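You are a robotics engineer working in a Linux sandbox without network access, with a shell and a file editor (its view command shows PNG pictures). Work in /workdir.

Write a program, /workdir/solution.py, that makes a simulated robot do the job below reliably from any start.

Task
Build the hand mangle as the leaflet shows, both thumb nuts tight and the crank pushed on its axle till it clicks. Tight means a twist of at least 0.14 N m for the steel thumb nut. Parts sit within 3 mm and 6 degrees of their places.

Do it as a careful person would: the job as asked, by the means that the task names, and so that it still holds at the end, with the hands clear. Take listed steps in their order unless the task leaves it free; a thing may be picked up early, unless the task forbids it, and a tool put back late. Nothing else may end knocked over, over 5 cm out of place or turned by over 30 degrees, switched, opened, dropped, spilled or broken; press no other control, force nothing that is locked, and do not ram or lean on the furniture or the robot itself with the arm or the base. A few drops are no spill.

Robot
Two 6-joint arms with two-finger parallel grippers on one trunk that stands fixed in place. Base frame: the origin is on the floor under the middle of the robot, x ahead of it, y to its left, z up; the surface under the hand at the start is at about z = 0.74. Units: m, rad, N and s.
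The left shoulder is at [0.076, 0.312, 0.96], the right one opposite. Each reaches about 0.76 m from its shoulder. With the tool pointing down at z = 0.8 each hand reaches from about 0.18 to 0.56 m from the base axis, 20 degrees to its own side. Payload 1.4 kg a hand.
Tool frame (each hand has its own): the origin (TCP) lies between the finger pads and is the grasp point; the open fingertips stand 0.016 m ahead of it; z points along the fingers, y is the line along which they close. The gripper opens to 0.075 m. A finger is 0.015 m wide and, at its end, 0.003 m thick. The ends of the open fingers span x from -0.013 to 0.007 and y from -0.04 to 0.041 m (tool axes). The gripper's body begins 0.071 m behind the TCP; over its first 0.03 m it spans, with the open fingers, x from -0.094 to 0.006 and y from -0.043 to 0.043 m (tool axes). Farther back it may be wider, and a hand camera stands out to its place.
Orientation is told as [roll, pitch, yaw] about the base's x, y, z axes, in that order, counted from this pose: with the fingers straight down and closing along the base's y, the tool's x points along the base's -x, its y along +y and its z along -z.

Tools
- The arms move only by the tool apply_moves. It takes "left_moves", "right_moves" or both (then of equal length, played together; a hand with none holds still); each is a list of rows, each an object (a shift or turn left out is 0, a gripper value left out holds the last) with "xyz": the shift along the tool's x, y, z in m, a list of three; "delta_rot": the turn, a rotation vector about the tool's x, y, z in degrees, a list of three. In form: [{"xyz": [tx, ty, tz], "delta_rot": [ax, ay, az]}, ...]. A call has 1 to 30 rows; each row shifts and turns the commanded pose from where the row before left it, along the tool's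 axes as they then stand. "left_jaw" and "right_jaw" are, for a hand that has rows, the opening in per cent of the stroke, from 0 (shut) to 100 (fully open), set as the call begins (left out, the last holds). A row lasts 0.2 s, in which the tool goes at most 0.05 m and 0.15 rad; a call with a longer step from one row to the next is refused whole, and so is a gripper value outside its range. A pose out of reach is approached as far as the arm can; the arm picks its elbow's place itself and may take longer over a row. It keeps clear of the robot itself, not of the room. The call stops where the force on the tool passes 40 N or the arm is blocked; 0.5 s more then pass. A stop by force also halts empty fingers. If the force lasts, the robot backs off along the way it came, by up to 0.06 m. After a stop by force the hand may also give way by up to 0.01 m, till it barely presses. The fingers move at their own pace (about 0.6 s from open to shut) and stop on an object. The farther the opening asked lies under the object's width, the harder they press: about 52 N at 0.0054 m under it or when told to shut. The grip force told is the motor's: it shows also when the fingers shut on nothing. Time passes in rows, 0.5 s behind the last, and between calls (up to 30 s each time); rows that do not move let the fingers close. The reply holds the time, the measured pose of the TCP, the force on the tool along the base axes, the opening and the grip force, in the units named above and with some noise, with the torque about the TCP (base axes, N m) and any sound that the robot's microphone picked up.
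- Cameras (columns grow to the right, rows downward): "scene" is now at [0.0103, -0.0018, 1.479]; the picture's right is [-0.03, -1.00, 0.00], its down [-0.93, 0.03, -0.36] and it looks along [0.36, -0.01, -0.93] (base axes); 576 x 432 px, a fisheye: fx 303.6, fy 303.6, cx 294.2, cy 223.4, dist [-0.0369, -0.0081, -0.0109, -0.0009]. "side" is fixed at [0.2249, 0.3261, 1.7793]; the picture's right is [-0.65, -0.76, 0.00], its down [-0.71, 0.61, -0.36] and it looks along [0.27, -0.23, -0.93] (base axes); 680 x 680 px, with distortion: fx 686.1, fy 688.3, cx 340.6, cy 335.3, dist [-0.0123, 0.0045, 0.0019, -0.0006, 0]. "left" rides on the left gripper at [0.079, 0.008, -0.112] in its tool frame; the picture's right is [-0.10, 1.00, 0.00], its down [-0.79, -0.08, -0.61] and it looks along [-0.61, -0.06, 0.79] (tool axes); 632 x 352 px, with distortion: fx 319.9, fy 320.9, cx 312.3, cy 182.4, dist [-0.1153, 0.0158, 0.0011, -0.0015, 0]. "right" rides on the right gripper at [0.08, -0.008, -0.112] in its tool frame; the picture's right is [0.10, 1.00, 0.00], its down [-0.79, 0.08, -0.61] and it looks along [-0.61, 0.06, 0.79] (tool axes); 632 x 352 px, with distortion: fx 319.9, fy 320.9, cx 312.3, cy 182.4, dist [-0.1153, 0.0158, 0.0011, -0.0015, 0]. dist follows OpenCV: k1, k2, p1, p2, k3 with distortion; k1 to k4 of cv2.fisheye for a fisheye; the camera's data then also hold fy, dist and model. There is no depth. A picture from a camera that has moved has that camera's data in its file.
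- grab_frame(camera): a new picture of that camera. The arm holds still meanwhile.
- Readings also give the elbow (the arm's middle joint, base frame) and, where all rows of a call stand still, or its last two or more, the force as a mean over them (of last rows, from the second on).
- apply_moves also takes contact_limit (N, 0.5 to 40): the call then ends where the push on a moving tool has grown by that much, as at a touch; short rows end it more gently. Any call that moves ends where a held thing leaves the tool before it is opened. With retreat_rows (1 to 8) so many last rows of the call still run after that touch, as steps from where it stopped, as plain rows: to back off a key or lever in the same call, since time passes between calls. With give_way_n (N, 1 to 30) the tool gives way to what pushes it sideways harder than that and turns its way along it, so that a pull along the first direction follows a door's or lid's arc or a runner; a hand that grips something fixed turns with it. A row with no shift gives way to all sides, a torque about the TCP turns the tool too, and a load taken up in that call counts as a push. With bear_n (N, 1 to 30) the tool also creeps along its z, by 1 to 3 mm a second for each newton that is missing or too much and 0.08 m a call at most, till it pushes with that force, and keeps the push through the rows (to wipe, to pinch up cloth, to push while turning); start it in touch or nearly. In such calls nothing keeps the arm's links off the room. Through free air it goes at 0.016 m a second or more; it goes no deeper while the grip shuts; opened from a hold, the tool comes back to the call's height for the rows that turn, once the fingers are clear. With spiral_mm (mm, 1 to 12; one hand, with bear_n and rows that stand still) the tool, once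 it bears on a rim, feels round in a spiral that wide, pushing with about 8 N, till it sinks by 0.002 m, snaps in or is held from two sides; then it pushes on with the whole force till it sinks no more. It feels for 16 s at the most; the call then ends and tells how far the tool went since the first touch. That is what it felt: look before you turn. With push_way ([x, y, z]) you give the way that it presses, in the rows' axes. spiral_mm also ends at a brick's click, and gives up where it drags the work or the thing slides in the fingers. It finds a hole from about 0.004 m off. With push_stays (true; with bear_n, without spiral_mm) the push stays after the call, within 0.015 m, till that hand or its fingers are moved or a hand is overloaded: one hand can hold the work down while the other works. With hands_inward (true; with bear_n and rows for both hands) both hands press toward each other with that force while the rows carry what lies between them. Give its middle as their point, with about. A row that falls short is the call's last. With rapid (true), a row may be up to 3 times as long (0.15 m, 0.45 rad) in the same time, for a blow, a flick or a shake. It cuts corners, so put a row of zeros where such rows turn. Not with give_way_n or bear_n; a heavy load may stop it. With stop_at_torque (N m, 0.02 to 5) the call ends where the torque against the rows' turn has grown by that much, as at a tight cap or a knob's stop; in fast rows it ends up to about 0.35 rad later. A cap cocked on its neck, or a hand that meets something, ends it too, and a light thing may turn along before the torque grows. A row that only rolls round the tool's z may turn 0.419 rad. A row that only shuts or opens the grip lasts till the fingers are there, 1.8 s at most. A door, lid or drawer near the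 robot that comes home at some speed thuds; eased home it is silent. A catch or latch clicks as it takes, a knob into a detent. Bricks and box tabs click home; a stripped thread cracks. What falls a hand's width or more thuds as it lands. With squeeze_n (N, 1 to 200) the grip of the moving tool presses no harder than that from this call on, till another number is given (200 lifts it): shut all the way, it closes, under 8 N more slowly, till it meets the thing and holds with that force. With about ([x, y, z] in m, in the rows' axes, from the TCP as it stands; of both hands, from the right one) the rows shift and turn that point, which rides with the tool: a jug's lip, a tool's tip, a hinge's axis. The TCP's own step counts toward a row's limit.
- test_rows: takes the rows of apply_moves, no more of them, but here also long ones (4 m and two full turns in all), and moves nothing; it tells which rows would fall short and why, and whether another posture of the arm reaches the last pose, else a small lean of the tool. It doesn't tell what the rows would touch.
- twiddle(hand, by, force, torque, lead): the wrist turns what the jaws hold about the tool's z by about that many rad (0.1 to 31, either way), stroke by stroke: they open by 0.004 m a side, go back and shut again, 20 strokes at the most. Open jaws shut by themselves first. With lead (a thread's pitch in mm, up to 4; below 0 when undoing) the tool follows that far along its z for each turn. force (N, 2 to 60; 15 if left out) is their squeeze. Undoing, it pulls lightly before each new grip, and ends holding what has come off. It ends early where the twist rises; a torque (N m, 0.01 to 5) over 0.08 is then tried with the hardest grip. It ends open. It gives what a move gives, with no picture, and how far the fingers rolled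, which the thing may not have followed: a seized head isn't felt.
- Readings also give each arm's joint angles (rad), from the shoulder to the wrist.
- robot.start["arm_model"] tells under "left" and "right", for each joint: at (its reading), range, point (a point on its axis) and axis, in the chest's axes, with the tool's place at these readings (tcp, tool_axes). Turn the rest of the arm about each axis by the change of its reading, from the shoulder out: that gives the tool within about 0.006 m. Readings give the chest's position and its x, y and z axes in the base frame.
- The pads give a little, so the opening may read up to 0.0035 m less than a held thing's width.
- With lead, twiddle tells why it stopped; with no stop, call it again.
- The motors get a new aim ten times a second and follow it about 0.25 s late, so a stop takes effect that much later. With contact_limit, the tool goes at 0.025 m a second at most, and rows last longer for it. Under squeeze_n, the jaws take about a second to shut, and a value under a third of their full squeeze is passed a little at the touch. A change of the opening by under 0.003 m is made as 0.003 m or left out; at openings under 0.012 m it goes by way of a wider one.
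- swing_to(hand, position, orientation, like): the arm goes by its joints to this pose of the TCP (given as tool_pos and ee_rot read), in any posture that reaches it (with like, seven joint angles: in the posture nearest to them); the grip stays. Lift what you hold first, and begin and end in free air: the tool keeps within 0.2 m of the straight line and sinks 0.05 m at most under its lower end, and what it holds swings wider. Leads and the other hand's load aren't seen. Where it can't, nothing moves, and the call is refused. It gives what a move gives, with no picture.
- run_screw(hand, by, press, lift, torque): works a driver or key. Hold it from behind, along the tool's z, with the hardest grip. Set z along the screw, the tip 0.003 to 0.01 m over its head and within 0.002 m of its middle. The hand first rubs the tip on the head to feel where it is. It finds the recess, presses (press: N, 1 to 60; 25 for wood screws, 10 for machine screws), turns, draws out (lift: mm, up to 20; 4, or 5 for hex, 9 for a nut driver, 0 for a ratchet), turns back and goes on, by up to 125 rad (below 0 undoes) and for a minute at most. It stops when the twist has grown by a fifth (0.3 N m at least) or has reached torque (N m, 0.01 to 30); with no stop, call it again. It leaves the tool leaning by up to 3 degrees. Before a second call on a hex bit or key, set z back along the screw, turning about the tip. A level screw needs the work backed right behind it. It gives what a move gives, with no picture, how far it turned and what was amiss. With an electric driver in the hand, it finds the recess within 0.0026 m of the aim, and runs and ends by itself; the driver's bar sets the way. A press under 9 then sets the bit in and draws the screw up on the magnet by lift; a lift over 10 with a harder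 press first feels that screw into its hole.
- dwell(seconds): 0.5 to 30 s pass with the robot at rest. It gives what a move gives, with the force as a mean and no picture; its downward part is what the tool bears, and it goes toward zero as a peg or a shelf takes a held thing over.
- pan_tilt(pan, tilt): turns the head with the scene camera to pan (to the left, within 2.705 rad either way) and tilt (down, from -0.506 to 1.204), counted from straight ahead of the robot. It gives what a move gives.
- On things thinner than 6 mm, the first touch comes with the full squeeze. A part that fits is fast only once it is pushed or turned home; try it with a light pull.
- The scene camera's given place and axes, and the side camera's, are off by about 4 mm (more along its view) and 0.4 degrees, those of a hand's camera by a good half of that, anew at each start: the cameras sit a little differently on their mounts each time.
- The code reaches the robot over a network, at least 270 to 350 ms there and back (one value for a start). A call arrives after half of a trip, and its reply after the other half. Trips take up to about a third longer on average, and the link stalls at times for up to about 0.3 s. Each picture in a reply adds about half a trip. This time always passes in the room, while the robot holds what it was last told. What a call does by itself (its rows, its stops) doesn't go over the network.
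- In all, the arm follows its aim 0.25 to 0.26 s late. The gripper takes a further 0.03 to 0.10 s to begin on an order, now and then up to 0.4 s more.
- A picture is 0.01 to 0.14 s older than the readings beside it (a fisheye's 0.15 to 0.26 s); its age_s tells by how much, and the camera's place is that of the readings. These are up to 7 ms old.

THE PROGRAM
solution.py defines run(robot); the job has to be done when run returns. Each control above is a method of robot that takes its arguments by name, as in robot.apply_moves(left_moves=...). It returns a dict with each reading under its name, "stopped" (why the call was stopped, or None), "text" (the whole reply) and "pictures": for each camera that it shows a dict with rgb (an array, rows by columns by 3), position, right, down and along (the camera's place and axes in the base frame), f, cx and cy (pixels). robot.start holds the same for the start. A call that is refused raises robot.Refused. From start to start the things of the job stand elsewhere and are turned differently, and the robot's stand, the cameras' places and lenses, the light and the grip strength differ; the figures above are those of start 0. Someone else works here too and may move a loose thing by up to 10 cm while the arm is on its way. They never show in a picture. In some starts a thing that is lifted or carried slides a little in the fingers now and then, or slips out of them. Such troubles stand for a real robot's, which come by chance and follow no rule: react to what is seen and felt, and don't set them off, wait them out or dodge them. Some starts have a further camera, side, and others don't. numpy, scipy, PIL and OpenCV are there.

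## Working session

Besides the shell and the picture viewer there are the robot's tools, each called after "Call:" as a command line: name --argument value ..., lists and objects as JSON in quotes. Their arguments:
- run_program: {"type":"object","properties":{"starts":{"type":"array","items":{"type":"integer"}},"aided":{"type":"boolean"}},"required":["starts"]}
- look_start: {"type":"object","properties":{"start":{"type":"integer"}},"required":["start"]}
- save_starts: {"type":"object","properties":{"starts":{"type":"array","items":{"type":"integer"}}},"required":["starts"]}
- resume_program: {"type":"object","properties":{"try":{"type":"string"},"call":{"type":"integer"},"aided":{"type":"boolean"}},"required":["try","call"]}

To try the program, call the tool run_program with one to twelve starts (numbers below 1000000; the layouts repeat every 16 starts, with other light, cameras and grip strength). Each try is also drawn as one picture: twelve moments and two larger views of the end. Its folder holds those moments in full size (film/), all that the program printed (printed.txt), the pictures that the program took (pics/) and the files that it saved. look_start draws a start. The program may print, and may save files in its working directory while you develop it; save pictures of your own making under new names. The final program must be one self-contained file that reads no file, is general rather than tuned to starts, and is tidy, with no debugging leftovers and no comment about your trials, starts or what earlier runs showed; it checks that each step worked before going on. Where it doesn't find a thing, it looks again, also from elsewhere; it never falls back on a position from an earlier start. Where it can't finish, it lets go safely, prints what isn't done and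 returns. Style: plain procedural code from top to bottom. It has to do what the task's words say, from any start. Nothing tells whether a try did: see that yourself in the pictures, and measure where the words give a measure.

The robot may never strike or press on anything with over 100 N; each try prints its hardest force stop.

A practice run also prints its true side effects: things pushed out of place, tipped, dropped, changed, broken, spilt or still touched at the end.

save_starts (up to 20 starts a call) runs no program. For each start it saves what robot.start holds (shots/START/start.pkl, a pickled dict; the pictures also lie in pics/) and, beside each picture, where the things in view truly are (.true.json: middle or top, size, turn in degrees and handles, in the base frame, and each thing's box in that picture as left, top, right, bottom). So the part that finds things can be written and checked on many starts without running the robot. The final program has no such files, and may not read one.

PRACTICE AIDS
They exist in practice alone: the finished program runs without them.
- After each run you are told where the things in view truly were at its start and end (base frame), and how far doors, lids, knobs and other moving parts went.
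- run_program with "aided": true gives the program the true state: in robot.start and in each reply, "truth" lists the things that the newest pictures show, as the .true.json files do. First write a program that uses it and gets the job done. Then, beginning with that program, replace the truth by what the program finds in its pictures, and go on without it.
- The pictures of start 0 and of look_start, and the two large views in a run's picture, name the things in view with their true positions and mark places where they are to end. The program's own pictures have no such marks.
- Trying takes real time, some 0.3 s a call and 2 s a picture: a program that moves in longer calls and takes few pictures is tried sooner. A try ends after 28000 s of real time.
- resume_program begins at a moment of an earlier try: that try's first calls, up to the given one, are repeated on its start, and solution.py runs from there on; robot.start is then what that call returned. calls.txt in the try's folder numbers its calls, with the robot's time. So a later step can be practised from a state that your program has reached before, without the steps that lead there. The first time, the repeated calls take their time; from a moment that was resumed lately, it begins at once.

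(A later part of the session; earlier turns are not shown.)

```bash
cd /workdir; cat src/a_geometry.py src/c_belief.py src/e_moving.py
```

```text
"""Builds the hand mangle.

Everything is reckoned in the frame of the work board: the origin lies on the board under the middle of the
mangle's base, x points away from the robot, y along the rollers, z up. Shapes are given in mm, poses in m.
"""
import collections
import contextlib
import itertools
import os

os.environ.setdefault("OMP_NUM_THREADS", "1")
os.environ.setdefault("OPENBLAS_NUM_THREADS", "1")

import cv2
import numpy as np
from scipy.spatial import ConvexHull
from scipy.spatial.transform import Rotation

cv2.setNumThreads(1)
MM = 1e-3
DEG = np.pi / 180
EX, EY, EZ = np.eye(3)


# ---------------------------------------------------------------- poses (single or stacked)

def unit(v):
    return v / np.maximum(np.linalg.norm(v, axis=-1, keepdims=True), 1e-12)


def pose(R=np.eye(3), p=(0, 0, 0)):
    T = np.zeros(np.broadcast_shapes(np.shape(R)[:-2], np.shape(p)[:-1]) + (4, 4))
    T[..., :3, :3], T[..., :3, 3], T[..., 3, 3] = R, p, 1
    return T


def shift(p):
    return pose(p=p)


def at(x=0, y=0, z=0):
    return shift(np.array([x, y, z]) * MM)


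def spin(v):
    v = np.array(v, float)
    return pose(Rotation.from_rotvec(v.reshape(-1, 3)).as_matrix().reshape(v.shape[:-1] + (3, 3)))


def turn(axis, angle):
    return spin(np.multiply.outer(angle, axis))


def twist(x):
    return pose(spin(x[..., 3:])[..., :3, :3], x[..., :3])


def untwist(T):
    v = Rotation.from_matrix(T[..., :3, :3].reshape(-1, 3, 3)).as_rotvec()
    return np.concatenate([T[..., :3, 3], v.reshape(T.shape[:-2] + (3,))], -1)


def inv(T):
    R = np.swapaxes(T[..., :3, :3], -1, -2)
    return pose(R, -(R @ T[..., :3, 3:])[..., 0])


def move(T, P):
    P = np.asarray(P)
    if P.ndim == 1:
        return T[..., :3, :3] @ P + T[..., :3, 3]
    return P @ np.swapaxes(T[..., :3, :3], -1, -2) + T[..., None, :3, 3]


def adjoint(T):
    R, p = T[:3, :3], T[:3, 3]
    return np.block([[R, np.cross(p, R.T).T], [np.zeros((3, 3)), R]])


def bend(a, b):
    """The shortest turn that takes direction a into direction b."""
    axis = np.cross(a, b)
    return turn(unit(axis), np.arctan2(np.linalg.norm(axis), np.dot(a, b)))


def about(point, R):
    return shift(point) @ R @ shift(-np.asarray(point))


def grid(*axes):
    return np.stack(np.meshgrid(*axes, indexing='ij'), -1).reshape(-1, len(axes))


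def products(*sets):
    out = np.eye(4)[None]
    for s in sets:
        out = (out[:, None] @ np.reshape(s, (1, -1, 4, 4))).reshape(-1, 4, 4)
    return out


def turns(axis, n):
    return turn(axis, np.arange(n) * 2 * np.pi / n)


# ---------------------------------------------------------------- the arms' kinematics

SIDE = {'left': 1, 'right': -1}
OTHER = {'left': 'right', 'right': 'left'}
DOWN = turn(EY, np.pi)
Q_LOW = np.array([-2.583, -1.535, 0.035, -1.535, 0.035, -2.059])
Q_HIGH = np.array([3.019, 2.059, 3.054, 1.535, 3.106, 2.059])
FLANGE = at(166.3, 0, -44) @ turn(EY, np.pi / 2)


def chain(hand, q):
    """The frames of elbow, wrist and tool at the joint angles q, in the robot's base frame."""
    s = SIDE[hand]
    upper = at(60, 300 * s, 960) @ turn(EZ, -s * q[..., 0]) @ at(20) @ turn(EY, q[..., 1])
    elbow = upper @ at(z=264) @ turn(EY, q[..., 2] - np.pi / 2)
    wrist = elbow @ at(245, 0, 60) @ turn(EY, q[..., 3])
    return elbow, wrist, wrist @ at(74) @ turn(EZ, s * (q[..., 4] - np.pi / 2)) @ turn(EX, -s * q[..., 5]) @ FLANGE


def forward(hand, q):
    return chain(hand, q)[2]


def inverse(hand, T):
    """Joint angles for the tool poses T, and the room left to the nearest limit (rad; negative: out of reach)."""
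    s = SIDE[hand]
    F = T @ inv(FLANGE)
    W = F[..., :3, 3] - [0.06, 0.3 * s, 0.96]
    swing = np.arctan2(W[..., 1], W[..., 0])
    R = turn(EZ, -swing) @ F
    pitch, yaw = np.arctan2(-R[..., 2, 0], R[..., 0, 0]), np.arcsin(R[..., 1, 0].clip(-1, 1))
    roll = np.arctan2(-R[..., 1, 2], R[..., 1, 1])
    r, h = np.hypot(W[..., 0], W[..., 1]) - 0.02 - 0.074 * np.cos(pitch), W[..., 2] + 0.074 * np.sin(pitch)
    a, b = 0.264, np.hypot(0.245, 0.06)
    c = (r * r + h * h - a * a - b * b) / (2 * a * b)
    knee = np.arccos(c.clip(-1, 1))
    q1 = np.arctan2(r, h) - np.arctan2(b * np.sin(knee), a + b * np.cos(knee))
    q2 = knee + np.arctan2(0.06, 0.245)
    q = np.stack([-s * swing, q1, q2, pitch - q1 - q2 + np.pi / 2, np.pi / 2 + s * yaw, -s * roll], -1)
    return q, np.minimum(np.minimum(q - Q_LOW, Q_HIGH - q).min(-1), (0.97 - c) * 1.5)


def jacobian(hand, q, point=(0, 0, 0)):
    """How a point of the tool shifts and how the tool turns (base axes) with each joint."""
    T = forward(hand, np.asarray(q)[..., None, :] + np.eye(7, 6) * 1e-6) @ shift(point)
    D = T[..., :6, :, :] - T[..., 6:, :, :]
    S = D[..., :3, :3] @ np.swapaxes(T[..., 6:, :3, :3], -1, -2)
    return np.swapaxes(np.concatenate([D[..., :3, 3], S[..., [2, 0, 1], [1, 2, 0]]], -1), -1, -2) / 1e-6


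# ---------------------------------------------------------------- what is known: one Kalman filter
# Its state holds where the robot stands, how each arm and camera differs from its readings, and where each
# thing lies. A thing's pose is given on the board or, while it is held, in the tool.

KINDS = dict(base='base', pan='pan', frame_1='frame', frame_2='frame', lower_bearing_1='lower_bearing',
             lower_bearing_2='lower_bearing', lower_roller='lower_roller', upper_roller='upper_roller',
             upper_bearing_1='upper_bearing', upper_bearing_2='upper_bearing', buffer_1='buffer', buffer_2='buffer',
             bar='bar', nut_1='nut', nut_2='nut', apron='apron', crank='crank')
AXIS = dict(nut=EZ, buffer=EZ, lower_roller=EY, upper_roller=EY)
SKIN = {kind: skin(SHAPES[kind]['pieces'], max(5, SHAPES[kind]['radius'] / MM / 10)) for kind in set(KINDS.values())}
ARM_TERMS = dict(zero=([0] * 6, [15, 25, 25, 45, 45, 45]), flex=([0, -12, -5, -35, -80, 0], [1, 15, 15, 30, 60, 40]),
                 play=([-2, -1, 0, 0, -1, -.5], [1.5] * 6), mount=([0] * 6, [9, 5, 5, 6, 12, 2]),
                 eye=([0] * 6, [3, 3, 3, 4, 4, 4]), drift=([0] * 6, [.8, .8, .8, 2.5, 2.5, 2.5]))
SLOT = {key: np.arange(6) + 6 * i for i, key in
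        enumerate(['stand', 'head', *itertools.product(SIDE, ARM_TERMS), *KINDS])}
SAG = np.array([2, 2, -4, 12, 1, 8]) * 1e-3
DRAG = np.array([7, 20, 13, 10, 10, 10]) * 1e-3
STIFFNESS = np.array([80, 80, 80, 13, 10, 10])
WEIGHT_AT = np.array([-40, 0, -100]) * MM
world = {}
things = {}
arms = {}
album = []


def begin(start):
    """Sets up the filter from the first readings."""
    n = 6 * len(SLOT)
    world.update(X=np.zeros(n), P=np.eye(n) * 1e-6, stand=at(-550, 0, -751), home=None, last={}, misses=[], clicks=0,
                 intent=None, failed=[], staged=[], run_down=set(), tight=set())
    things.clear()
    album.clear()
    for hand in SIDE:
        tool = read_tool(start, hand)
        q = inverse(hand, tool)[0]
        arms[hand] = dict(q=q, aim=q, seen_at=q, opening=start[hand + '_opening'], lag=np.array([SAG + DRAG, SAG - DRAG]),
                          sighted=False, adrift=False, busy=False, lens=start['pictures'][hand],
                          eye=inv(tool) @ read_camera(start['pictures'][hand]))
        for term, (mean, spread) in ARM_TERMS.items():
            forget((hand, term), np.array(spread) * 1e-3)
            world['X'][SLOT[hand, term]] = np.array(mean) * 1e-3


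def read_tool(reply, hand):
    return pose(Rotation.from_euler('xyz', reply[hand + '_ee_rot']).as_matrix(), reply[hand + '_tool_pos']) @ DOWN


def read_camera(picture):
    u, _, v = np.linalg.svd(np.array([picture['right'], picture['down'], picture['along']], float).T)
    return pose(u @ v, picture['position'])


def spread(mm, mrad):
    return np.r_[np.ones(3) * mm, np.ones(3) * mrad] * 1e-3


def forget(key, sigma):
    i = SLOT[key]
    world['X'][i] = world['P'][i] = world['P'][:, i] = 0
    world['P'][i, i] = np.square(sigma)


def loosen(key, sigma):
    world['P'][SLOT[key], SLOT[key]] += np.square(sigma)


def own_doubt(kind, T, sigma):
    """The covariance of a shape's twist, from the spread of its middle along the axes that T is given in."""
    A = adjoint(pose(T[:3, :3].T, SHAPES[kind]['mid']))
    return A @ np.diag(np.square(sigma)) @ A.T


def unsettle(name, sigma):
    """Allows for a thing having moved, along the axes of the board or of the hand that holds it."""
    world['P'][np.ix_(SLOT[name], SLOT[name])] += own_doubt(KINDS[name], own_pose(name), sigma)


def put(name, T, sigma, hand=None, seat=None):
    """Takes a thing to be at T; sigma is along the axes of the board, or of the hand that holds it.
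    A thing that is built in also has its seat."""
    things[name] = dict(T=T, hand=hand, seat=seat)
    if not hand:
        world['last'][name] = T
    forget(name, sigma)
    world['P'][np.ix_(SLOT[name], SLOT[name])] = own_doubt(KINDS[name], T, sigma)


def stand(X=None):
    """The robot's base frame on the board."""
    return twist((world['X'] if X is None else X)[..., SLOT['stand']]) @ world['stand']


def table():
    """The place where the board was found, seen from where it is now."""
    return at() if world['home'] is None else stand() @ inv(world['home'])


def arm_frame(hand, X):
    shoulder = at(60, 300 * SIDE[hand], 960)
    return stand(X) @ shoulder @ twist(X[..., SLOT[hand, 'mount']]) @ inv(shoulder)


def joint_error(hand, q, lag, X):
    lever = jacobian(hand, q, WEIGHT_AT)[..., 2, :]
    return X[..., SLOT[hand, 'zero']] + X[..., SLOT[hand, 'flex']] * lever + X[..., SLOT[hand, 'play']] * np.tanh(lag / .003)


def tool(hand, q=None, X=None):
    """Where the tool truly is when the joints read q."""
    X, arm = world['X'] if X is None else X, arms[hand]
    q = arm['q'] if q is None else q
    true = q + joint_error(hand, q, arm['aim'] - arm['q'], X)
    return arm_frame(hand, X) @ forward(hand, true) @ twist(X[..., SLOT[hand, 'drift']])


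def joints(hand, T, exact=True):
    """The joint readings that bring the tool to T, and the room left to the joints' limits."""
    X, arm = world['X'], arms[hand]
    true, room = inverse(hand, inv(arm_frame(hand, X)) @ T @ inv(twist(X[SLOT[hand, 'drift']])))
    q = true - joint_error(hand, arm['q'], arm['aim'] - arm['q'], X)
    if exact:
        q = true - joint_error(hand, q, arm['aim'] - arm['q'], X)
    return q, np.minimum(np.minimum(q - Q_LOW, Q_HIGH - q).min(-1), room + .05)


def own_pose(name, X=None):
    return things[name]['T'] @ twist((world['X'] if X is None else X)[SLOT[name]])


def where(name):
    hand = things[name]['hand']
    return tool(hand) @ own_pose(name) if hand else own_pose(name)


def held(hand):
    return next((name for name, thing in things.items() if thing['hand'] == hand), None)


def lost():
    """Where the things were last that are missing now; they may still be there."""
    return {name: T for name, T in world['last'].items() if name not in things}


def built_in():
    return [name for name, thing in things.items() if thing['seat'] is not None]


def jolt(mm):
    """Allows for a shift of the base in its jig, with all that is built on it."""
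    A = np.zeros((len(world['X']), 6))
    for name in {'base', *built_in()} & things.keys():
        A[SLOT[name]] = adjoint(inv(own_pose(name))) * np.array([1, 1, 0, 0, 0, 7]) * mm * MM
    world['P'] += A @ A.T


def shape_of(name):
    return SHAPES[KINDS[name]]


def bulk_of(name):
    """The shape that others have to keep clear of. The apron tips over easily as long as it stands free."""
    return APRON_ZONE if name == 'apron' and name not in built_in() else shape_of(name)


def middle(name):
    return move(where(name), shape_of(name)['mid'])


# ---------------------------------------------------------------- keeping clear

def balls(points, radius):
    points = np.reshape(points, (-1, 3))
    return np.c_[points, np.full(len(points), radius * MM)]


BODY_BALLS = np.vstack([
    balls(grid(np.linspace(-84, -3, 6), np.linspace(-35, 35, 6), [-77]) * MM, 12),
    balls(grid([-72, -44, -16], [-22, 0, 22], [-98]) * MM, 24), balls(grid([-44], [0], [-125]) * MM, 38),
    balls(grid([-44], [0], [-165, -220]) * MM, 54), balls(grid(np.arange(0, 70, 16), [0], [-122]) * MM, 17),
    balls(grid([82], [0], [-120]) * MM, 25)])
FINGER_BALLS = {s: np.vstack([balls(skin(FINGERS[s]['pieces'][:1], 4.5), 0), balls(skin(FINGERS[s]['pieces'][1:], 11), 1)])
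                for s in BOTH}


def finger_balls(opening):
    return np.vstack([FINGER_BALLS[s] + [0, s * opening / 2, 0, 0] for s in BOTH])


def hand_balls(opening):
    return np.vstack([BODY_BALLS, finger_balls(opening)])


def laden_balls(hand):
    name, B = held(hand), hand_balls(arms[hand]['opening'])
    return np.vstack([B, balls(move(own_pose(name), SKIN[KINDS[name]]), 0)]) if name else B


def finger_bodies(opening, T=at()):
    return [(FINGERS[s], T @ shift(EY * s * opening / 2)) for s in BOTH]


def arm_bodies(hand, q=None):
    """An arm's shapes, posed on the board."""
    T, elbow = tool(hand, q), chain(hand, arms[hand]['q'] if q is None else q)[0]
    return [(PALM, T), (WRIST, T), (FOREARM, stand() @ elbow), *finger_bodies(arms[hand]['opening'], T)]


def arm_zone(hand, q=None):
    """The room that the other arm has to leave to this one."""
    return [(HAND_ZONE, tool(hand, q)), arm_bodies(hand, q)[2]]


def obstacles(hand):
    """All that a hand has to keep clear of, but the other arm."""
    posed = dict(room=(ROOM, table()), trunk=(TRUNK, stand()), board=(SHAPES['board'], at()))
    posed.update({name: (bulk_of(name), where(name)) for name, thing in things.items() if thing['hand'] != hand})
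    if len(things) < len(KINDS):
        posed.update({name: (bulk_of(name), T) for name, T in lost().items()}, unknown=(UNKNOWN, at()))
    return list(posed.values())


def clearance(T, B, posed, far=.03):
    """For each pose T: the gap between the balls B, carried by it, and the posed shapes (at most far)."""
    if np.size(T) / 16 * len(B) > 3e5:
        halves = np.array_split(np.reshape(T, (-1, 4, 4)), 2)
        return np.concatenate([clearance(half, B, posed, far) for half in halves]).reshape(np.shape(T)[:-2])
    P = np.ascontiguousarray(move(np.reshape(T, (-1, 4, 4)), B[:, :3]).reshape(-1, 3).T, np.float32)
    radius = np.tile(B[:, 3], len(P.T) // len(B)).astype(np.float32)
    gap = np.full(len(radius), far)

    def near(i, V):
        low, high = V.min(0) - far, V.max(0) + far
        for k in (2, 1, 0):
            i = i[np.abs(P[k, i] - (low[k] + high[k]) / 2) < (high[k] - low[k]) / 2 + radius[i]]
        return i

    everywhere = np.arange(len(radius))
    for body, M in posed:
        some = near(everywhere, move(M, body['V']))
        for c in body['pieces'] if len(some) else ():
            i = near(some, move(M, c['V']))
            gap[i] = np.minimum(gap[i], outside([c], move(inv(M), P[:, i].T)) - radius[i])
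    return gap.reshape(np.shape(T)[:-2] + (len(B),)).min(-1)


def luck(hand, T):
    """For tool poses: 1, but less near those at which something has gone wrong before."""
    factor = np.ones(T.shape[:-2])
< truncated lines 403-404 >
        factor *= 1 - .8 * np.exp(-apart ** 2)
    return factor


def shun():
    """Remembers that something went wrong at the tool pose that was last aimed for."""
    world['failed'] += [world['intent']] if world['intent'] else []
    world['intent'] = None


# ---------------------------------------------------------------- moving the arms
# The joints are soft and have friction, so each trails its command by a lag that depends on the way it last moved.

WIND_UP = np.array([8, 20, 20, 14, 10, 10]) * 1e-3
WEIGHTS = dict(frame=1.7, lower_roller=3.3, upper_roller=3.4, bar=1.)


class Stopped(Exception):
    """A move ended early."""


TROUBLES = Stopped, LookupError, ValueError  # the latter two: a thing was lost from sight, or no way was found


def note(reply):
    for hand, arm in arms.items():
        arm.update(q=inverse(hand, read_tool(reply, hand))[0], opening=reply[hand + '_opening'])
    world['clicks'] += any(sound in str(reply.get('heard')) for sound in ('click', 'snap'))
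    return reply


def strides(hand, path):
    T = forward(hand, path)
    return untwist(inv(T[:-1]) @ T[1:])


def lengths(steps, shift_per_row, turn_per_row):
    return np.maximum(np.linalg.norm(steps[:, :3], axis=1) / shift_per_row, np.linalg.norm(steps[:, 3:], axis=1) / turn_per_row)


def between(path, s):
    return np.array([np.interp(s, np.arange(len(path)), column) for column in np.transpose(path)]).T


def rows_along(hand, path):
    """Rows that take the command along a path. The robot rounds each row, and the next one makes up for that."""
    T, rows = forward(hand, arms[hand]['aim']), []
    for goal in forward(hand, path):
        x = untwist(inv(T) @ goal)
        xyz, degrees = x[:3].round(4), (x[3:] / DEG).round(2)
        rows.append(dict(xyz=xyz.tolist(), delta_rot=degrees.tolist()))
        T = T @ twist(np.r_[xyz, degrees * DEG])
    arms[hand]['aim'] = inverse(hand, T)[0]
    return rows


def play(robot, aims, strict=True, **options):
    """Commands joint angles, a row at a time; aims holds a path for each hand that moves.
    Unless strict, the move may end where the robot holds the arm back from itself."""
    paths = {hand: np.vstack([arms[hand]['aim'], np.clip(path, Q_LOW + .005, Q_HIGH - .005)]) for hand, path in aims.items()}
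    cuts = np.max([lengths(strides(hand, path), .045, .14) for hand, path in paths.items()], axis=0).astype(int) + 1
    s = np.cumsum(np.repeat(1 / cuts, cuts))
    for first in range(0, len(s), 30):
        rows = {hand + '_moves': rows_along(hand, between(path, s[first:first + 30])) for hand, path in paths.items()}
        reply = note(robot.apply_moves(**rows, **options))
        if reply['stopped'] or 'out of reach' in reply['text']:
            for hand in aims:
                lose_aim(hand)
            if reply['stopped'] or strict:
                raise Stopped(reply['stopped'] or 'held back')
            break
    return reply


def play_together(robot, paths):
    count = max(len(path) for path in paths.values())
    return play(robot, {hand: between(path, np.linspace(0, len(path) - 1, count)) for hand, path in paths.items()})


def relax(hand):
    """The command under which the arm stays where it is without pressing on anything."""
    return arms[hand]['q'] - arms[hand]['lag'].mean(0)


def burden(hand, q):
    """What to add to the command for the arm to bear the thing that it holds."""
    name = held(hand)
    if not name:
        return 0
    return jacobian(hand, q, move(own_pose(name), shape_of(name)['mid']))[..., 2, :] * WEIGHTS.get(KINDS[name], .4) / STIFFNESS


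def lose_aim(hand):
    arms[hand].update(aim=relax(hand) + burden(hand, arms[hand]['q']), adrift=True)


def regain_aim(robot, hand):
    """After a call that moved the command by itself, sets it anew. The hand has to be in free air."""
    arm = arms[hand]
    if arm['adrift']:
        T = forward(hand, arm['aim'])
        with contextlib.suppress(robot.Refused):
            note(robot.swing_to(hand=hand, position=T[:3, 3].tolist(), like=np.insert(arm['aim'], 2, 0).tolist(),
                                orientation=Rotation.from_matrix((T @ DOWN)[:3, :3]).as_euler('xyz').tolist()))
            arm['adrift'] = False


def paced(hand, corners, speed=.03):
    """Rows along straight lines in the joints, with a gentle start and end; speed is in m a row."""
    dense = between(corners, np.linspace(0, len(corners) - 1, 20 * len(corners) - 19))
    s = np.r_[0, np.cumsum(lengths(strides(hand, dense), speed, speed * 4.2) + 1e-9)]
    count = int(s[-1]) + 2
    pace = np.cumsum(np.minimum(np.minimum(np.arange(count), np.arange(count)[::-1]) + 1, 2))
    return between(dense, np.interp(pace / pace[-1] * s[-1], s, np.arange(len(dense))))


def ahead_of(hand, path):
    """The commands under which the readings follow the path; also each joint's last way and how far it went so."""
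    arm = arms[hand]
    way = (arm['aim'] > relax(hand) + burden(hand, arm['q'])).astype(int)
    turned_at, extreme, aims = arm['q'].copy(), arm['q'].copy(), []
    for q in path:
        onward = (q - extreme) * (2 * way - 1)
        turning = onward < -1e-3
        way = np.where(turning, 1 - way, way)
        turned_at, extreme = np.where(turning, extreme, turned_at), np.where(turning | (onward > 0), q, extreme)
        aims.append(q - arm['lag'][way, np.arange(6)])
    return np.array(aims) + burden(hand, path), way, np.abs(extreme - turned_at)


def glide(robot, hand, path, **options):
    """Leads the readings along a path through free air, and learns the joints' lag from that."""
    arm = arms[hand]
    if (np.minimum(path - Q_LOW, Q_HIGH - path) < -.04).any():
        raise Stopped('out of reach')
    aims, way, run = ahead_of(hand, path)
    play(robot, {hand: np.vstack([aims, aims[-1]])}, **options)
    if np.abs(arm['q'] - path[-1]).max() > .08:
        lose_aim(hand)
        raise Stopped('off course')
    j = np.flatnonzero(run > .7 * WIND_UP)
    usual = np.array([SAG + DRAG, SAG - DRAG])[way[j], j]
    arm['lag'][way[j], j] = np.clip((arm['q'] - arm['aim'] + burden(hand, arm['q']))[j], usual - .02, usual + .02)


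def line(hand, start, end, step):
    """The joints' rows for a straight move of the tool."""
    x = untwist(inv(start) @ end)
    count = int(lengths(x[None], step, step * 6)[0]) + 1
    return joints(hand, start @ twist(np.outer(np.arange(1, count + 1) / count, x)))[0]


def run_up(hand, T, way, run):
    """A path that ends with a straight run to T along the way, and in which every joint arrives with its known lag."""
    start = shift(-way * run) @ T
    first, second, last = joints(hand, np.array([shift(-way * .009) @ start, start, T]))[0]
    sense = np.where(last - second > -1e-3, 1, -1)
    wound = second - sense * np.maximum(sense * (second - first), WIND_UP - np.abs(last - second))
    return np.vstack([paced(hand, [arms[hand]['q'], wound], .012), between([wound, second], [.33, .67, 1]),
                      line(hand, start, T, max(.003, run / 6))])


def raised(q, angle):
    """The arm lifted at the shoulder, the tool still pointing about the same way."""
    return np.clip(q + np.multiply.outer(angle, [0, -1, 0, 1, 0, 0]), Q_LOW + .05, Q_HIGH - .05)


def sampled(hand, corners, step):
    """Joint angles along straight lines in the joints, the tool going about step from one to the next."""
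    dense = between(corners, np.linspace(0, len(corners) - 1, 20 * len(corners) - 19))
    s = np.r_[0, np.cumsum(lengths(strides(hand, dense), step, step * 8) + 1e-9)]
    return between(dense, np.interp(np.linspace(0, s[-1], int(s[-1]) + 3), s, np.arange(len(dense))))


def way_costs(hand, ways, step):
    """What each way costs, by its length and by how near it comes to anything."""
    runs, B = [sampled(hand, way, step) for way in ways], laden_balls(hand)
    T = tool(hand, np.vstack(runs))
    gaps = clearance(T, np.vstack([B[:len(BODY_BALLS)], B[len(BODY_BALLS)::2]]), obstacles(hand) + arm_zone(OTHER[hand]))
    return np.array([step * (1 + 2 * (np.maximum(.028 - gap, 0) / .01) ** 2).sum() + max(min(gap[0], gap[-1], .012) - gap.min(), 0) / .004
                     for gap in np.split(gaps, np.cumsum([len(run) for run in runs])[:-1])])


def route(hand, goal):
    """Corners of the cheapest clear way in the joints from here to the goal."""
    q, lifts = arms[hand]['q'], np.array([0, .08, .17, .28, .42, .6])
    ways = np.array([[q, raised(q, a), raised(goal, b), goal] for a, b in grid(lifts, lifts) if abs(a - b) < .45])
    ways = ways[np.argsort(way_costs(hand, ways, .04))[:6]]
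    return ways[way_costs(hand, ways, .008).argmin()]


def park_pose(hand):
    return inverse(hand, at(300, 520 * SIDE[hand], 1010) @ turn(EZ, .6 * SIDE[hand]) @ turn(EY, -.3) @ DOWN)[0]


def park(robot, hand):
    if np.abs(arms[hand]['q'] - park_pose(hand)).max() > .2:
        regain_aim(robot, hand)
        glide(robot, hand, paced(hand, route(hand, park_pose(hand))))


def travel(robot, hand, goal):
    """Takes a hand to the joint angles goal. The other one makes way, unless it is at work."""
    if not arms[OTHER[hand]]['busy'] and not held(OTHER[hand]):
        park(robot, OTHER[hand])
    regain_aim(robot, hand)
    glide(robot, hand, paced(hand, route(hand, goal)))
    regain_aim(robot, hand)


def jaw(hand, opening):
    return {hand + '_jaw': float(np.clip(opening / .075, 0, 1) * 100)}


def set_jaws(robot, hand, opening, rows=2, **options):
    return play(robot, {hand: [arms[hand]['aim']] * rows}, **jaw(hand, opening), **options)


def straight(robot, hand, T, step=.012):
    """Moves the tool straight toward T, as far as the arm can."""
    aims = ahead_of(hand, line(hand, tool(hand), T, step))[0]
    play(robot, {hand: np.vstack([aims, aims[-1]])}, strict=False)


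def miss(hand, T, point=(0, 0, 0)):
    """How far a point of the tool is from where it would be at the tool pose T."""
    return move(tool(hand), point) - move(T, point)


def arrive(robot, hand, T):
    """Comes to T along the fingers, and does so again while the readings show the fingertips beside it."""
    for _ in range(3):
        glide(robot, hand, run_up(hand, T, T[:3, 2], .02))
        if np.linalg.norm(np.cross(miss(hand, T, .01 * EZ), T[:3, 2])) < .0015:
            break


def pressing(hand, q, force, point=(0, 0, 0)):
    """What to add to the command at the joint angles q for a point of the tool to press with a force (board's axes)."""
    return force @ stand()[:3, :3] @ jacobian(hand, q, point)[..., :3, :] / STIFFNESS


def pushing(hand, T, force, point=(0, 0, 0), step=.005):
    """The commands for a straight move to T at whose end a point of the tool presses with a force."""
    aims = ahead_of(hand, line(hand, tool(hand), T, step))[0]
    aims = aims[np.minimum(np.arange(max(len(aims), 4) + 1), len(aims) - 1)] + pressing(hand, arms[hand]['q'], force, point)
    return aims + np.outer([.75, .5, .25] + [0] * (len(aims) - 3), arms[hand]['aim'] - aims[0])


# ---------------------------------------------------------------- looking from somewhere

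def viewpoints(hand, target, distance, posed):
    """Places from which a hand's camera has a point in the part of its picture that the fingers leave free.
    Returns their tool poses and joint angles, how well each can be taken, and bearing, elevation, distance and pan."""
    toward = target - move(stand(), [.06, .3 * SIDE[hand], .96])
    looks = grid(np.arange(-80, 81, 20) * DEG, np.array([15, 28, 41, 55, 70]) * DEG, [.85, 1, 1.25], np.array([0, -22, 22]) * DEG)
    aside, elevation, far, pan = looks.T
    sight = turn(EZ, np.arctan2(toward[1], toward[0]) + aside) @ turn(EY, elevation) @ pose(np.array([[0, 0, 1], [1, 0, 0], [0, 1, 0]]))
    T = shift(target) @ sight @ shift(np.outer(-far * distance, EZ)) @ turn(EY, pan) @ turn(EX, -15 * DEG) @ inv(arms[hand]['eye'])
    q, room = joints(hand, T, False)
    near = np.argsort(-room)[:max((room > .05).sum(), 10)]
    gap = clearance(T[near], np.vstack([hand_balls(arms[hand]['opening']), finger_balls(0)]), posed)
    worth = (30 * np.minimum(room[near] - .15, 0) + 300 * (gap - .03) - 50 * ((room[near] < .05) | (gap < .012)) -
             10 * np.maximum(q[near, 0] - .8, 0) + 8 * (luck(hand, T[near]) - 1))
    return T[near], q[near], worth - .1 * np.abs(q[near] - arms[hand]['q']).sum(1), looks[near]


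def look_from(robot, hand, q):
    """Takes an empty hand to the joint angles q and shuts the fingers, which then hide least, once they have been sighted."""
    world['intent'] = hand, tool(hand, q)
    travel(robot, hand, q)
    opening = 0 if arms[hand]['sighted'] else .075
    if abs(arms[hand]['opening'] - opening) > .01:
        set_jaws(robot, hand, opening, 4)


def view(robot, target, distance=.25, hands=tuple(SIDE), askew=0):
    """Looks at a point from a good place; askew (rad) asks for a view more from one side."""
    best = []
    for hand in hands:
        T, q, worth, looks = viewpoints(hand, target, distance, obstacles(hand))
        aside, elevation, far, pan = looks.T
        rays = target + unit((T @ arms[hand]['eye'])[:, :3, 3] - target)[:, None] * np.arange(.05, .2, .01)[:, None]
        score = (worth + 80 * clearance(shift(rays), balls(np.zeros(3), 0), obstacles(hand), .012).min(1) -
                 (aside - askew) ** 2 - 3 * (elevation - 55 * DEG) ** 2 - 8 * (far - 1) ** 2 - 4 * pan ** 2 -
                 2 * np.linalg.norm(target - move(stand(), [.06, .3 * SIDE[hand], .75])))
        best.append((score.max(), hand, q[score.argmax()]))
    score, hand, q = max(best, key=lambda option: option[0])
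    look_from(robot, hand, q)
    return look(robot, hand)


def imagined(hand, T):
    """Stands in for the picture that a hand would take with its tool at T."""
    view = T @ arms[hand]['eye']
    return dict(arms[hand]['lens'], hand=hand, view=view, up=view[2, :3], other_arm=arm_bodies(OTHER[hand]),
                opening=arms[hand]['opening'] if held(hand) else 0)


def telling_points(name):
    """The points of a thing whose places matter: of a round one, those on its axis."""
    V, axis = shape_of(name)['V'], AXIS.get(KINDS[name])
    return V if axis is None else np.outer(V @ axis, axis)


def vantage(hand, name, target, known, posed):
    """Where a hand's camera adds most to what is known of a thing's twist: that view's score, and the joint angles."""
    T, q, worth, looks = viewpoints(hand, target, .22 + shape_of(name)['radius'] / 3, posed)
    V = telling_points(name)
    A = np.concatenate([np.broadcast_to(np.eye(3), (len(V), 3, 3)), np.cross(np.eye(3)[:, None], V).transpose(1, 2, 0)], 2)
    lever, prior = np.einsum('nij,nik->jk', A, A) / len(V), np.diag(spread(4, 100) ** -2.)
    chosen = peaks(worth - 3 * looks[:, 2], looks * [1, 1, 0, 1], .3, 40)
    doubts = [np.trace(np.linalg.solve(prior + (known + insight(imagined(hand, T[i]), name)) / 4, lever)) for i in chosen]
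    score = .3 * worth[chosen] - np.log(doubts)
    return score.max(), q[chosen[score.argmax()]]
```

```bash
cd /workdir; cat src/f_planning.py src/g_start.py
```

```text
# ---------------------------------------------------------------- where the parts go, and how to hold them

def pair(kind, z, x=0, flip=0):
    return [(kind, at(x, STUD_Y, z)), (kind, at(-x, -STUD_Y, z) @ turn(EZ, flip))]


# The leaflet's steps, in their order.
SEATS = [('pan', at(z=BASE_TOP)), *pair('frame', BASE_TOP, flip=np.pi), *pair('lower_bearing', 44),
         ('lower_roller', at(z=64.5)), ('upper_roller', at(z=98.5)), *pair('upper_bearing', 100.4), *pair('buffer', 119),
         ('bar', at(z=135)), *pair('nut', 149, STUD_X), ('apron', at(SOCKET_X, 0, BASE_TOP)), ('crank', at(0, -117, 98.5))]
# How far before its seat a part first meets its guides, and how far before it the fingers may let go (mm).
ENTRY = dict(pan=5.5, frame=138, lower_bearing=72, lower_roller=57.5, upper_roller=23.5, upper_bearing=15.6, buffer=9,
             bar=25, nut=11, apron=14, crank=21)
LET_GO = dict(lower_bearing=(0, 10, 22, 36), upper_bearing=(0, 4, 7), nut=(6.5,), crank=(5,))
SYMMETRY = dict(dict.fromkeys(('pan', 'lower_bearing', 'upper_bearing', 'bar', 'apron'), turns(EZ, 2)),
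                frame=turns(EZ, 1), crank=turns(EZ, 1), nut=turns(EZ, 24), upper_roller=turns(EY, 36),
                lower_roller=products(turns(EZ, 2), turns(EY, 36)),
                buffer=products(turns(EZ, 24), about(8 * MM * EZ, turns(EX, 2))))
# A pinch: its point, the line that the fingers close along, the width there, and how much less it is liked.
BEARING_PINCHES = ([((x, 0, z), EY, 26, (z - 9) / 30 + abs(x) / 40) for x in (-5, 0, 5) for z in (9, 12, 15, 18)] +
                   [((0, y, z), EX, 26, .2 + (z - 9) / 30) for y in (-10, 10) for z in (9, 12, 15)])
ROLLER_PINCHES = [((0, y, 0), EX, 34, abs(y) / 120) for y in range(-60, 61, 20)]
PINCHES = dict(
    pan=[((0, y, z), EX, 55.6, abs(y) / 70 + z / 100) for y in range(-60, 61, 20) for z in (12, 16)],
    frame=[((0, 0, z), EX, 56, .1) for z in (60, 80)] + [((x, 0, z), EY, 15.6, 0) for x in (-18, 18) for z in (55, 70, 82)],
    lower_bearing=BEARING_PINCHES, upper_bearing=BEARING_PINCHES, lower_roller=ROLLER_PINCHES, upper_roller=ROLLER_PINCHES,
    buffer=[((0, 0, z), EY, 20.2, (z - 8) / 20) for z in (8, 10, 12)] + [((0, 0, 8), EZ, 16, .2)],
    bar=[((0, y, z), EX, 54, abs(y) / 150) for y in range(-60, 61, 20) for z in (7, 10)],
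    nut=[((0, 0, z), EY, 24, abs(z - 11) / 20) for z in (8, 11, 13)] + [((0, 0, 8.5), EZ, 17, .3)],
    apron=[((0, y, 51.6), turn(EY, a * DEG)[:3, 0], 39.6, abs(y) / 200 + abs(a) / 100)
           for y in range(-60, 61, 20) for a in (-28, -20, -12, 0, 12, 20, 28)] + [((0, y, 25), EX, 12, .3) for y in (-42, 42)] +
          [((x, y, 51.6), EZ, 8.2, .6) for x in (-15, 15) for y in range(-66, 67, 33)],
    crank=[((0, -15, z), EY, 6.7, .5) for z in (-25, -35)] + [((0, -10.5, 0), EY, 21, .5)] +
          [((0, y, -60), EZ, 24, .1) for y in (-32, -45)] + [((0, -10, 0), EX, 24, 0), ((0, -15, -35), EX, 23.2, 0)],
    board=[((-125, y, z), EY, 42.6, z / 20) for y in ROLLER_JIGS for z in (8.5, 9.5, 10.5, 11.5)] +
          [((x, APRON_JIG, z), EY, 26.8, z / 20) for x in (-27, -15) for z in (8.5, 10, 11.5)])
PINCH_AT, OPEN_WIDER, RELEASE_WIDER = 10 * MM, 14 * MM, 7 * MM
STUD_BALLS = np.vstack([balls(grid([STUD_X * s], [STUD_Y * s], np.arange(STUD_TOP - 2, 60, -5)) * MM, 4) for s in BOTH])
HANDLE_ROOM = box((-95, 30), (APRON_JIG - 32, APRON_JIG + 32), (0, 60), 'brown')
grasp_lists = {}


def grasps(kind):
    """The tool poses in a shape's frame at which the fingers fit round it, with widths and dislikes."""
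    if kind not in grasp_lists:
        rows = []
        for point, axis, width, dislike in PINCHES[kind]:
            ways = products(bend(EY, axis), turns(EY, 36), turns(EZ, 2))
            G = at(*point) @ ways @ shift(-PINCH_AT * EZ)
            fits = np.min([clearance(G @ shift(-back * EZ), hand_balls(min(width * MM + OPEN_WIDER, .075)),
                                     [(SHAPES[kind], at())], .005) for back in (0, .015)], axis=0) > .002
            fits &= clearance(G, finger_balls(width * MM + .002), [(SHAPES[kind], at())], .005) > -.0005
            rows += [(g, width * MM, dislike) for g in G[fits]]
        grasp_lists[kind] = [np.array(column) for column in zip(*rows)]
    return grasp_lists[kind]


def way_in(kind):
    return EY if kind == 'crank' else -EZ


def seat_poses(kind, seat):
    """The like poses of a part in its seat. The crank is put on hanging down, so that it does not swing."""
    return seat @ (turn(EY, np.arange(-30, 31, 10) * DEG) if kind == 'crank' else SYMMETRY[kind])


def filling(step):
    """The part that is in a step's seat, if any."""
    kind, seat = SEATS[step]
    return next((name for name in built_in() if KINDS[name] == kind and things[name]['seat'][1, 3] * seat[1, 3] > -.002), None)


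def ease(hand, T, openings, posed, later=None):
    """Rates runs of tool poses T[run, step]: 1 for ample reach and room, below 0 where it can't be done.
    With later, the board is thought of as moved by that pose."""
    room = joints(hand, T if later is None else later @ T, False)[1].min(1)
    score = np.minimum(room - .03, 0) - 1
    for step in range(T.shape[1]):
        live = (room > .03) & (score > 0 if step else True)
        for opening in np.unique(openings[live, step]):
            i = np.flatnonzero(live & (openings[:, step] == opening))
            gap = clearance(T[i, step], BODY_BALLS, posed, .01) / .01
            clear = T[i[gap > 0], step]
            fingers = np.minimum(clearance(clear, finger_balls(opening), posed, .004),
                                 clearance(inv(clear) @ own_pose('base'), STUD_BALLS, finger_bodies(opening), .004))
            gap[gap > 0] = np.minimum(gap[gap > 0], fingers / .004)
            score[i] = np.minimum(score[i], gap) if step else np.minimum(gap, (room[i] - .03) / .12)
    return np.where(score > 0, score * luck(hand, T[:, 0]), score)


def pick_ease(hand, T, width, posed, later=None):
    """Rates taking hold at the tool poses T: coming in along the fingers, and lifting."""
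    runs = np.stack([T, T @ at(z=-25), at(z=18) @ T, at(z=38) @ T], 1)
    return ease(hand, runs, np.minimum(width[:, None] + [OPEN_WIDER, OPEN_WIDER, 0, 0], .075), posed, later)


def seat_ease(hand, kind, T, width, posed, later=None):
    """Rates the tool poses T at a part's seat, and tells how far before the seat to let go."""
    scores, drops, way = [], np.array(LET_GO.get(kind, [0])) * MM, way_in(kind)
    for drop in drops:
        end, entry = shift(-way * drop) @ T, shift(-way * (ENTRY[kind] + 14) * MM) @ T
        runs = np.stack([end, end @ at(z=-25), shift(-way * (ENTRY[kind] * MM + drop) / 2) @ T, entry], 1)
        score = ease(hand, runs, width[:, None] + [RELEASE_WIDER, RELEASE_WIDER, 0, 0], posed, later)
        scores.append(np.where(score > 0, score * (1 - drop / .05), score))
    return np.max(scores, axis=0), drops[np.argmax(scores, axis=0)]


def surroundings(but, later=None, built=0):
    """The obstacles but some; with built, as they will be when so many steps are done."""
    back = at() if later is None else inv(later)
    posed = [(ROOM, back @ table()), (TRUNK, back @ stand())] + [(SHAPES['board'], at())] * ('board' not in but)
    done = [kind for kind, seat in SEATS[:built]]
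    posed += [(bulk_of(name), own_pose(name)) for name, thing in things.items() if name not in but and not thing['hand']
              and (thing['seat'] is not None or KINDS[name] not in done or KINDS[name] == KINDS[but[0]])]
    return posed + [(SHAPES[kind], own_pose('base') @ seat) for step, (kind, seat) in enumerate(SEATS[:built]) if not filling(step)]


def pick_table(hand, name, later=None):
    """For each grasp: its rating where the thing lies now, and the best of its like tool poses."""
    G, width, dislike = grasps(KINDS[name])
    T = (own_pose(name) @ SYMMETRY[KINDS[name]])[None] @ G[:, None]
    score = np.full(T.shape[:2], -1.)
    down = T[..., 2, 2] < -.2
    score[down] = pick_ease(hand, T[down], np.broadcast_to(width[:, None], down.shape)[down], surroundings([name], later), later)
    best = (score - .2 * strain(hand, T, later)).argmax(1)
    return score[np.arange(len(G)), best], T[np.arange(len(G)), best]


def strain(hand, T, later=None):
    """How far the wrist is from its middle, and the tool from pointing down."""
    q = joints(hand, T if later is None else later @ T, False)[0]
    return .15 * q[..., 5] ** 2 + .3 * (q[..., 4] - np.pi / 2) ** 2 + 1 + T[..., 2, 2]


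def seat_table(hand, name, step, later=None):
    """For each grasp: its rating at the step's seat, the best of its like tool poses, and the gap to let go at."""
    kind, seat = SEATS[step]
    G, width, dislike = grasps(kind)
    T = seat_poses(kind, own_pose('base') @ seat)[None] @ G[:, None]
    score, drop = np.full(T.shape[:2], -1.), np.zeros(T.shape[:2])
    down = T[..., 2, 2] < dict(nut=-.93, apron=.1).get(kind, -.2)
    if kind == 'nut':  # with the wrist over the stud, the nut can be turned without the arm swinging round it
        down &= T[..., 2, 0] < -.1
    score[down], drop[down] = seat_ease(hand, kind, T[down], np.broadcast_to(width[:, None], down.shape)[down],
                                        surroundings([name], later, step), later)
    best = np.arange(len(G)), (score - .2 * strain(hand, T, later)).argmax(1)
    return score[best], T[best], drop[best]


def together(*scores):
    low = np.min(scores, axis=0)
    return np.where(low > 0, np.sqrt(np.abs(low)) + .3 * np.mean(scores, axis=0), low - 5)


def direct_plan(name, step, later=None):
    """The best way to take a thing from where it lies straight to the step's seat."""
    G, width, dislike = grasps(KINDS[name])
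    plans = []
    for hand in SIDE:
        taking, take = pick_table(hand, name, later)
        setting, goal, drop = seat_table(hand, name, step, later)
        score = together(taking, setting) - .5 * dislike - .1 * strain(hand, goal, later) - .05 * strain(hand, take, later)
        j = score.argmax()
        plans.append(dict(score=score[j], hand=hand, take=inv(own_pose(name)) @ take[j], width=width[j],
                          goal=goal[j], grasp=G[j], drop=drop[j], lean=0))
    return max(plans, key=lambda plan: plan['score'])


def grounded(kind, T):
    return shift(-((T[..., 2, :3] @ SHAPES[kind]['V'].T).min(-1) + T[..., 2, 3])[..., None] * EZ) @ T


def rests(kind):
    """The poses in which a shape stands firmly on a flat top, the usual one first."""
    tipped = dict(crank=[90], apron=[0, 73.9, -73.9], nut=[0, 45]).get(kind, [0])
    T = turn(EY, np.array(tipped + [angle for angle in (0, 90, 180, 270) if angle not in tipped]) * DEG)
    T = grounded(kind, T[:-1] if kind in ('nut', 'buffer') else np.array([*T, *turn(EX, [np.pi / 2, -np.pi / 2])]))
    P = move(T, SKIN[kind])
    aside = np.where(P[..., 2:] < .0016, (P - P.mean(1, keepdims=True)) @ turns(EZ, 12)[:, :3, 0].T, -1).max(1).min(1)
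    return T[(aside > .14 * P[..., 2].mean(1)) | (np.arange(len(T)) == 0)]


def flat_ease(T, width):
    """Rates tool poses by the hand's room over a flat top at height 0."""
    def room(B):
        return (T[..., 2, :3] @ B[:, :3].T + T[..., 2, 3:] - B[:, 3]).min(-1)
    fingers = room(balls([finger['V'] for finger in FINGERS.values()], 0)) - np.abs(T[..., 2, 1]) * (width + OPEN_WIDER) / 2
    return np.minimum(np.minimum(room(BODY_BALLS) / .01, fingers / .004), 1)


def reach_ease(hand, T, later=None):
    room = joints(hand, T if later is None else later @ T, False)[1]
    return np.minimum((room - .06) / .15, 1)


def free_places(name, rest):
    """Poses on the board in which a thing would lie well clear of the others."""
    kind = KINDS[name]
    centred = shift(-move(rest, SHAPES[kind]['mid']) * [1, 1, 0])
    T = products(shift(grid(np.arange(-200, 61, 32), np.arange(-330, 320, 32), [0]) * MM), turns(EZ, 12), centred)
    points = move(rest, skin(bulk_of(name)['pieces'], max(8, SHAPES[kind]['radius'] / MM / 4)))
    P = move(T, points) / MM
    T = T[((P[..., 0] > BOARD_X[0] + 20) & (P[..., 0] < BOARD_X[1] - 5) & (P[..., 1] > BOARD_Y[0] + 8) & (P[..., 1] < BOARD_Y[1] - 8)).all(1)]
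    jigs = dict(SHAPES['board'], pieces=SHAPES['board']['pieces'][1:] + [HANDLE_ROOM])
    gap = np.minimum(clearance(T, balls(points, 0), [(jigs, at())], .02) * 2, clearance(T, balls(points, 0), surroundings([name])[3:], .04))
    return T[gap > .012], gap[gap > .012] / .04


def staging_plan(name, step, later=None):
    """The best way to lay a thing down anew so that it can go to its seat from there, or be set upright."""
    kind = KINDS[name]
    G, width, dislike = grasps(kind)
    tilts = np.array([0, -10, 10, -20, 20] if SHAPES[kind]['radius'] < .03 else [0]) * DEG
    R = rests(kind)
    # put_down[rest, tilt, grasp]: the tool's pose as the thing, tilted about the line of the pinch, touches the top
    put_down = grounded(kind, R[:, None, None] @ G @ turn(EY, tilts)[:, None] @ inv(G)) @ G
    putting = np.minimum(flat_ease(put_down, width), np.where(np.abs(put_down[..., 2, 1]) < .6, 1 - np.abs(tilts)[:, None] * 1.8, -1))
    lying = flat_ease(R[:, None] @ G, width)
    taking, take = zip(*(pick_table(hand, name) for hand in SIDE))
    setting = np.array([seat_table(hand, name, step, later)[0] for hand in SIDE])
    # onwards[rest, hand, grasp]: how well it goes on from there, to the seat or else to a further rest
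    onwards = together(*np.broadcast_arrays(lying[:, None], setting)) - .7 * (np.arange(len(R)) > 0)[:, None, None]
    links = together(*np.broadcast_arrays(lying[:, None], putting.max(1)))
    for _ in range(2):
        onwards[1:] = np.maximum(onwards, (links + onwards.max((1, 2))[:, None] - 3).max(1)[:, None])[1:]
    hands, plans = list(SIDE), []
    for r, (rest, onward) in enumerate(zip(R, onwards)):
        now = together(*np.broadcast_arrays(np.array(taking), putting[r].max(0))) - .5 * dislike
        if now.max() < -4 or onward.max() < -4:
            continue
        places, roomy = free_places(name, rest)
        if not len(places):
            continue
        ranked, then = [], None if r else later
        for liking, poses, moved in ((now, put_down[r, putting[r].argmax(0), np.arange(len(G))], None), (onward - .5 * dislike, rest @ G, then)):
            options = [(h, j) for h in range(2) for j in peaks(liking[h], np.c_[G[:, :3, 1:3].reshape(-1, 6), G[:, :3, 3] * 10], .2, 7) if liking[h, j] > -4]
            T = np.array([places @ poses[j] for h, j in options])
            score = np.array([liking[h, j] + 1.5 * reach_ease(hands[h], t, moved) - .1 * strain(hands[h], t, moved) for (h, j), t in zip(options, T)])
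            ranked.append((np.array(options)[score.argmax(0)], T[score.argmax(0), np.arange(len(places))], score.max(0)))
        (first, goal, a), (second, again, b) = ranked
        far = np.linalg.norm(places[:, :3, 3] - middle(name), axis=1)
        total = a + .7 * b + (1.5 if kind == 'apron' else .7) * roomy - .6 * far - world['staged'].count((name, r)) * (1.5 if r else .5)
        for i in peaks(total, places[:, :2, [0, 3]].reshape(-1, 4) * [.05, 1, .05, 1], .02, 25):
            (h, j), (k, m) = first[i], second[i]
            here = pick_ease(hands[h], at(z=1) @ goal[i][None], width[[j]], surroundings([name]))[0]
            next_time = pick_ease(hands[k], again[i][None], width[[m]], surroundings([name], then), then)[0]
            plans.append(dict(score=total[i] + together(here) + .2 * together(next_time), possible=here > 0, hand=hands[h],
                              take=inv(own_pose(name)) @ take[h][j], width=width[j], goal=goal[i], grasp=G[j],
                              rest=places[i] @ rest, label=(name, r)))
    return max((plan for plan in plans if plan['possible']), key=lambda plan: plan['score'], default=None)


def putting_plan(name):
    """The best place for a held thing as it now lies in the fingers; failing that, where it was taken from."""
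    hand, kind = things[name]['hand'], KINDS[name]
    grasp, origin = inv(own_pose(name)), arms[hand]['origin']
    options = []
    if kind in ('lower_roller', 'upper_roller', 'bar'):
        lying = products(JIG_PLACES[name], turns(EZ, 2), SYMMETRY[kind])
        options.append((lying, np.ones(len(lying))))
    for r, rest in enumerate(rests(kind) if 'roller' not in kind else []):
        places, roomy = free_places(name, rest)
        lying = rest @ SYMMETRY[kind]
        lying = lying[(flat_ease(lying @ grasp, origin['width']) - (lying @ grasp)[:, 2, 2]).argmax()]
        options.append((places @ lying, .7 * roomy + 2 * flat_ease(lying @ grasp, origin['width']) - 2 - (r > 0)))
    lying, liking = (np.concatenate(column) for column in zip(*options))
    T = lying @ grasp
    liking += 1.5 * reach_ease(hand, T) + luck(hand, T) - .3 * strain(hand, T) - np.linalg.norm(T[:, :3, 3] - middle(name), axis=1)
    some = peaks(liking, np.c_[T[:, :3, 3], T[:, :3, 0] * .05], .015, 40)
    score = pick_ease(hand, at(z=1) @ T[some], np.full(len(some), origin['width']), surroundings([name]))
    best = some[(together(score) + liking[some]).argmax()]
    return dict(origin, goal=T[best], grasp=grasp, rest=lying[best]) if score.max() > 0 else origin


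def handle_plan(hand, later, but=()):
    """The best hold on a jig for one hand to move the board by later, with some things thought away."""
    G, width, dislike = grasps('board')
    own = np.flatnonzero((G[:, 1, 3] * SIDE[hand] > 0) & (G[:, 2, 2] < -.2))
    G, width = G[own], width[own]
    runs, openings = np.stack([G, G @ at(z=-25), G], 1), width[:, None] + [OPEN_WIDER, OPEN_WIDER, 0]
    scores = [ease(hand, runs, openings, surroundings([*but, 'board'], moved), moved) for moved in (None, later)]
    # the command has to lead the soft wrist by much, and must still be within the joints' range
    q = joints(hand, np.array([G, later @ G]), False)[0]
    lead = pressing(hand, q, 12 * (unit(move(later, G[0, :3, 3]) - G[0, :3, 3]) + EZ))
    spare = np.minimum(np.minimum(q + lead - Q_LOW, Q_HIGH - q - lead).min((0, 2)), 0)
    j = (together(*scores) - dislike[own] + 3 * spare - np.abs(lead).max((0, 2))).argmax()
    return dict(score=together(*scores)[j], take=G[j], width=width[j])


# ---------------------------------------------------------------- finding the kit

JIG_PLACES = dict(
    frame_1=at(FRAME_JIGS[0], 195) @ turn(EZ, np.pi / 2), frame_2=at(FRAME_JIGS[1], 195) @ turn(EZ, np.pi / 2),
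    lower_roller=at(-65, ROLLER_JIGS[0], 17) @ turn(EZ, -np.pi / 2), upper_roller=at(-65, ROLLER_JIGS[1], 17) @ turn(EZ, -np.pi / 2),
    bar=at(*BAR_JIG, 8))


def find_board(robot):
    """Finds the board with the head camera."""
    for tilt in (1.1, .95, 1.2):
        note(robot.pan_tilt(pan=0, tilt=tilt))
        note(robot.dwell(seconds=.5))
        pic = take_picture(robot, 'scene')
        forget('head', spread(4, 8))
        forget('stand', np.array([60, 80, 4, .1, .1, 100]) * 1e-3)
        put('base', at(), spread(.01, .01))
        for name, T in JIG_PLACES.items():
            put(name, T, spread(1, 15) * ON_FLAT)
        if digest(pic, 20000)['match'] > .35:
            return True
    return False


SURVEY = np.array([(x, y, 0) for x, y in ((-60, 140), (-110, 290), (-245, 310), (-245, 170), (-245, 20), (-70, -130), (-245, -130),
                                          (-245, -270), (-245, -390), (-100, -385), (30, -400), (70, -260))]) * MM


def survey(robot):
    """Looks over the whole board, left hand first."""
    for target in SURVEY:
        view(robot, target, .22 if target[0] < -.1 else .26, ['left' if target[1] > -.05 else 'right'])
    return True


def find(robot, name):
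    """Looks round until a thing is found, beginning where it was last."""
    beside = np.array([[-.1, .43, 0], [-.1, -.47, 0], [.11, -.4, 0], [.09, .2, 0], [.09, -.1, 0]])
    targets = np.vstack([SURVEY, move(table(), beside)])
    if name in world['last']:
        last = move(world['last'][name], shape_of(name)['mid'])
        targets = np.vstack([[last] * 2, targets[np.argsort(np.linalg.norm(targets - last, axis=1))]])
    for count, target in enumerate([*targets, *targets]):
        askew = .6 * (-1) ** (count + count // len(targets))
        vote = discover(name, album)
        if .05 < vote < .7:
            place = middle(name)
            del things[name]
            view(robot, place, .19 + SHAPES[KINDS[name]]['radius'] / 2, askew=askew)
            vote = discover(name, album)
        if vote > (.35 if count < len(targets) else .2):
            return True
        things.pop(name, None)
        view(robot, target, .24, askew=askew)
    return False


def find_all(robot):
    """Finds the things whose place is not known, the large ones first. Tells whether all are found."""
    return all([name in things or find(robot, name) for name in sorted(KINDS, key=lambda name: -shape_of(name)['radius'])])
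```

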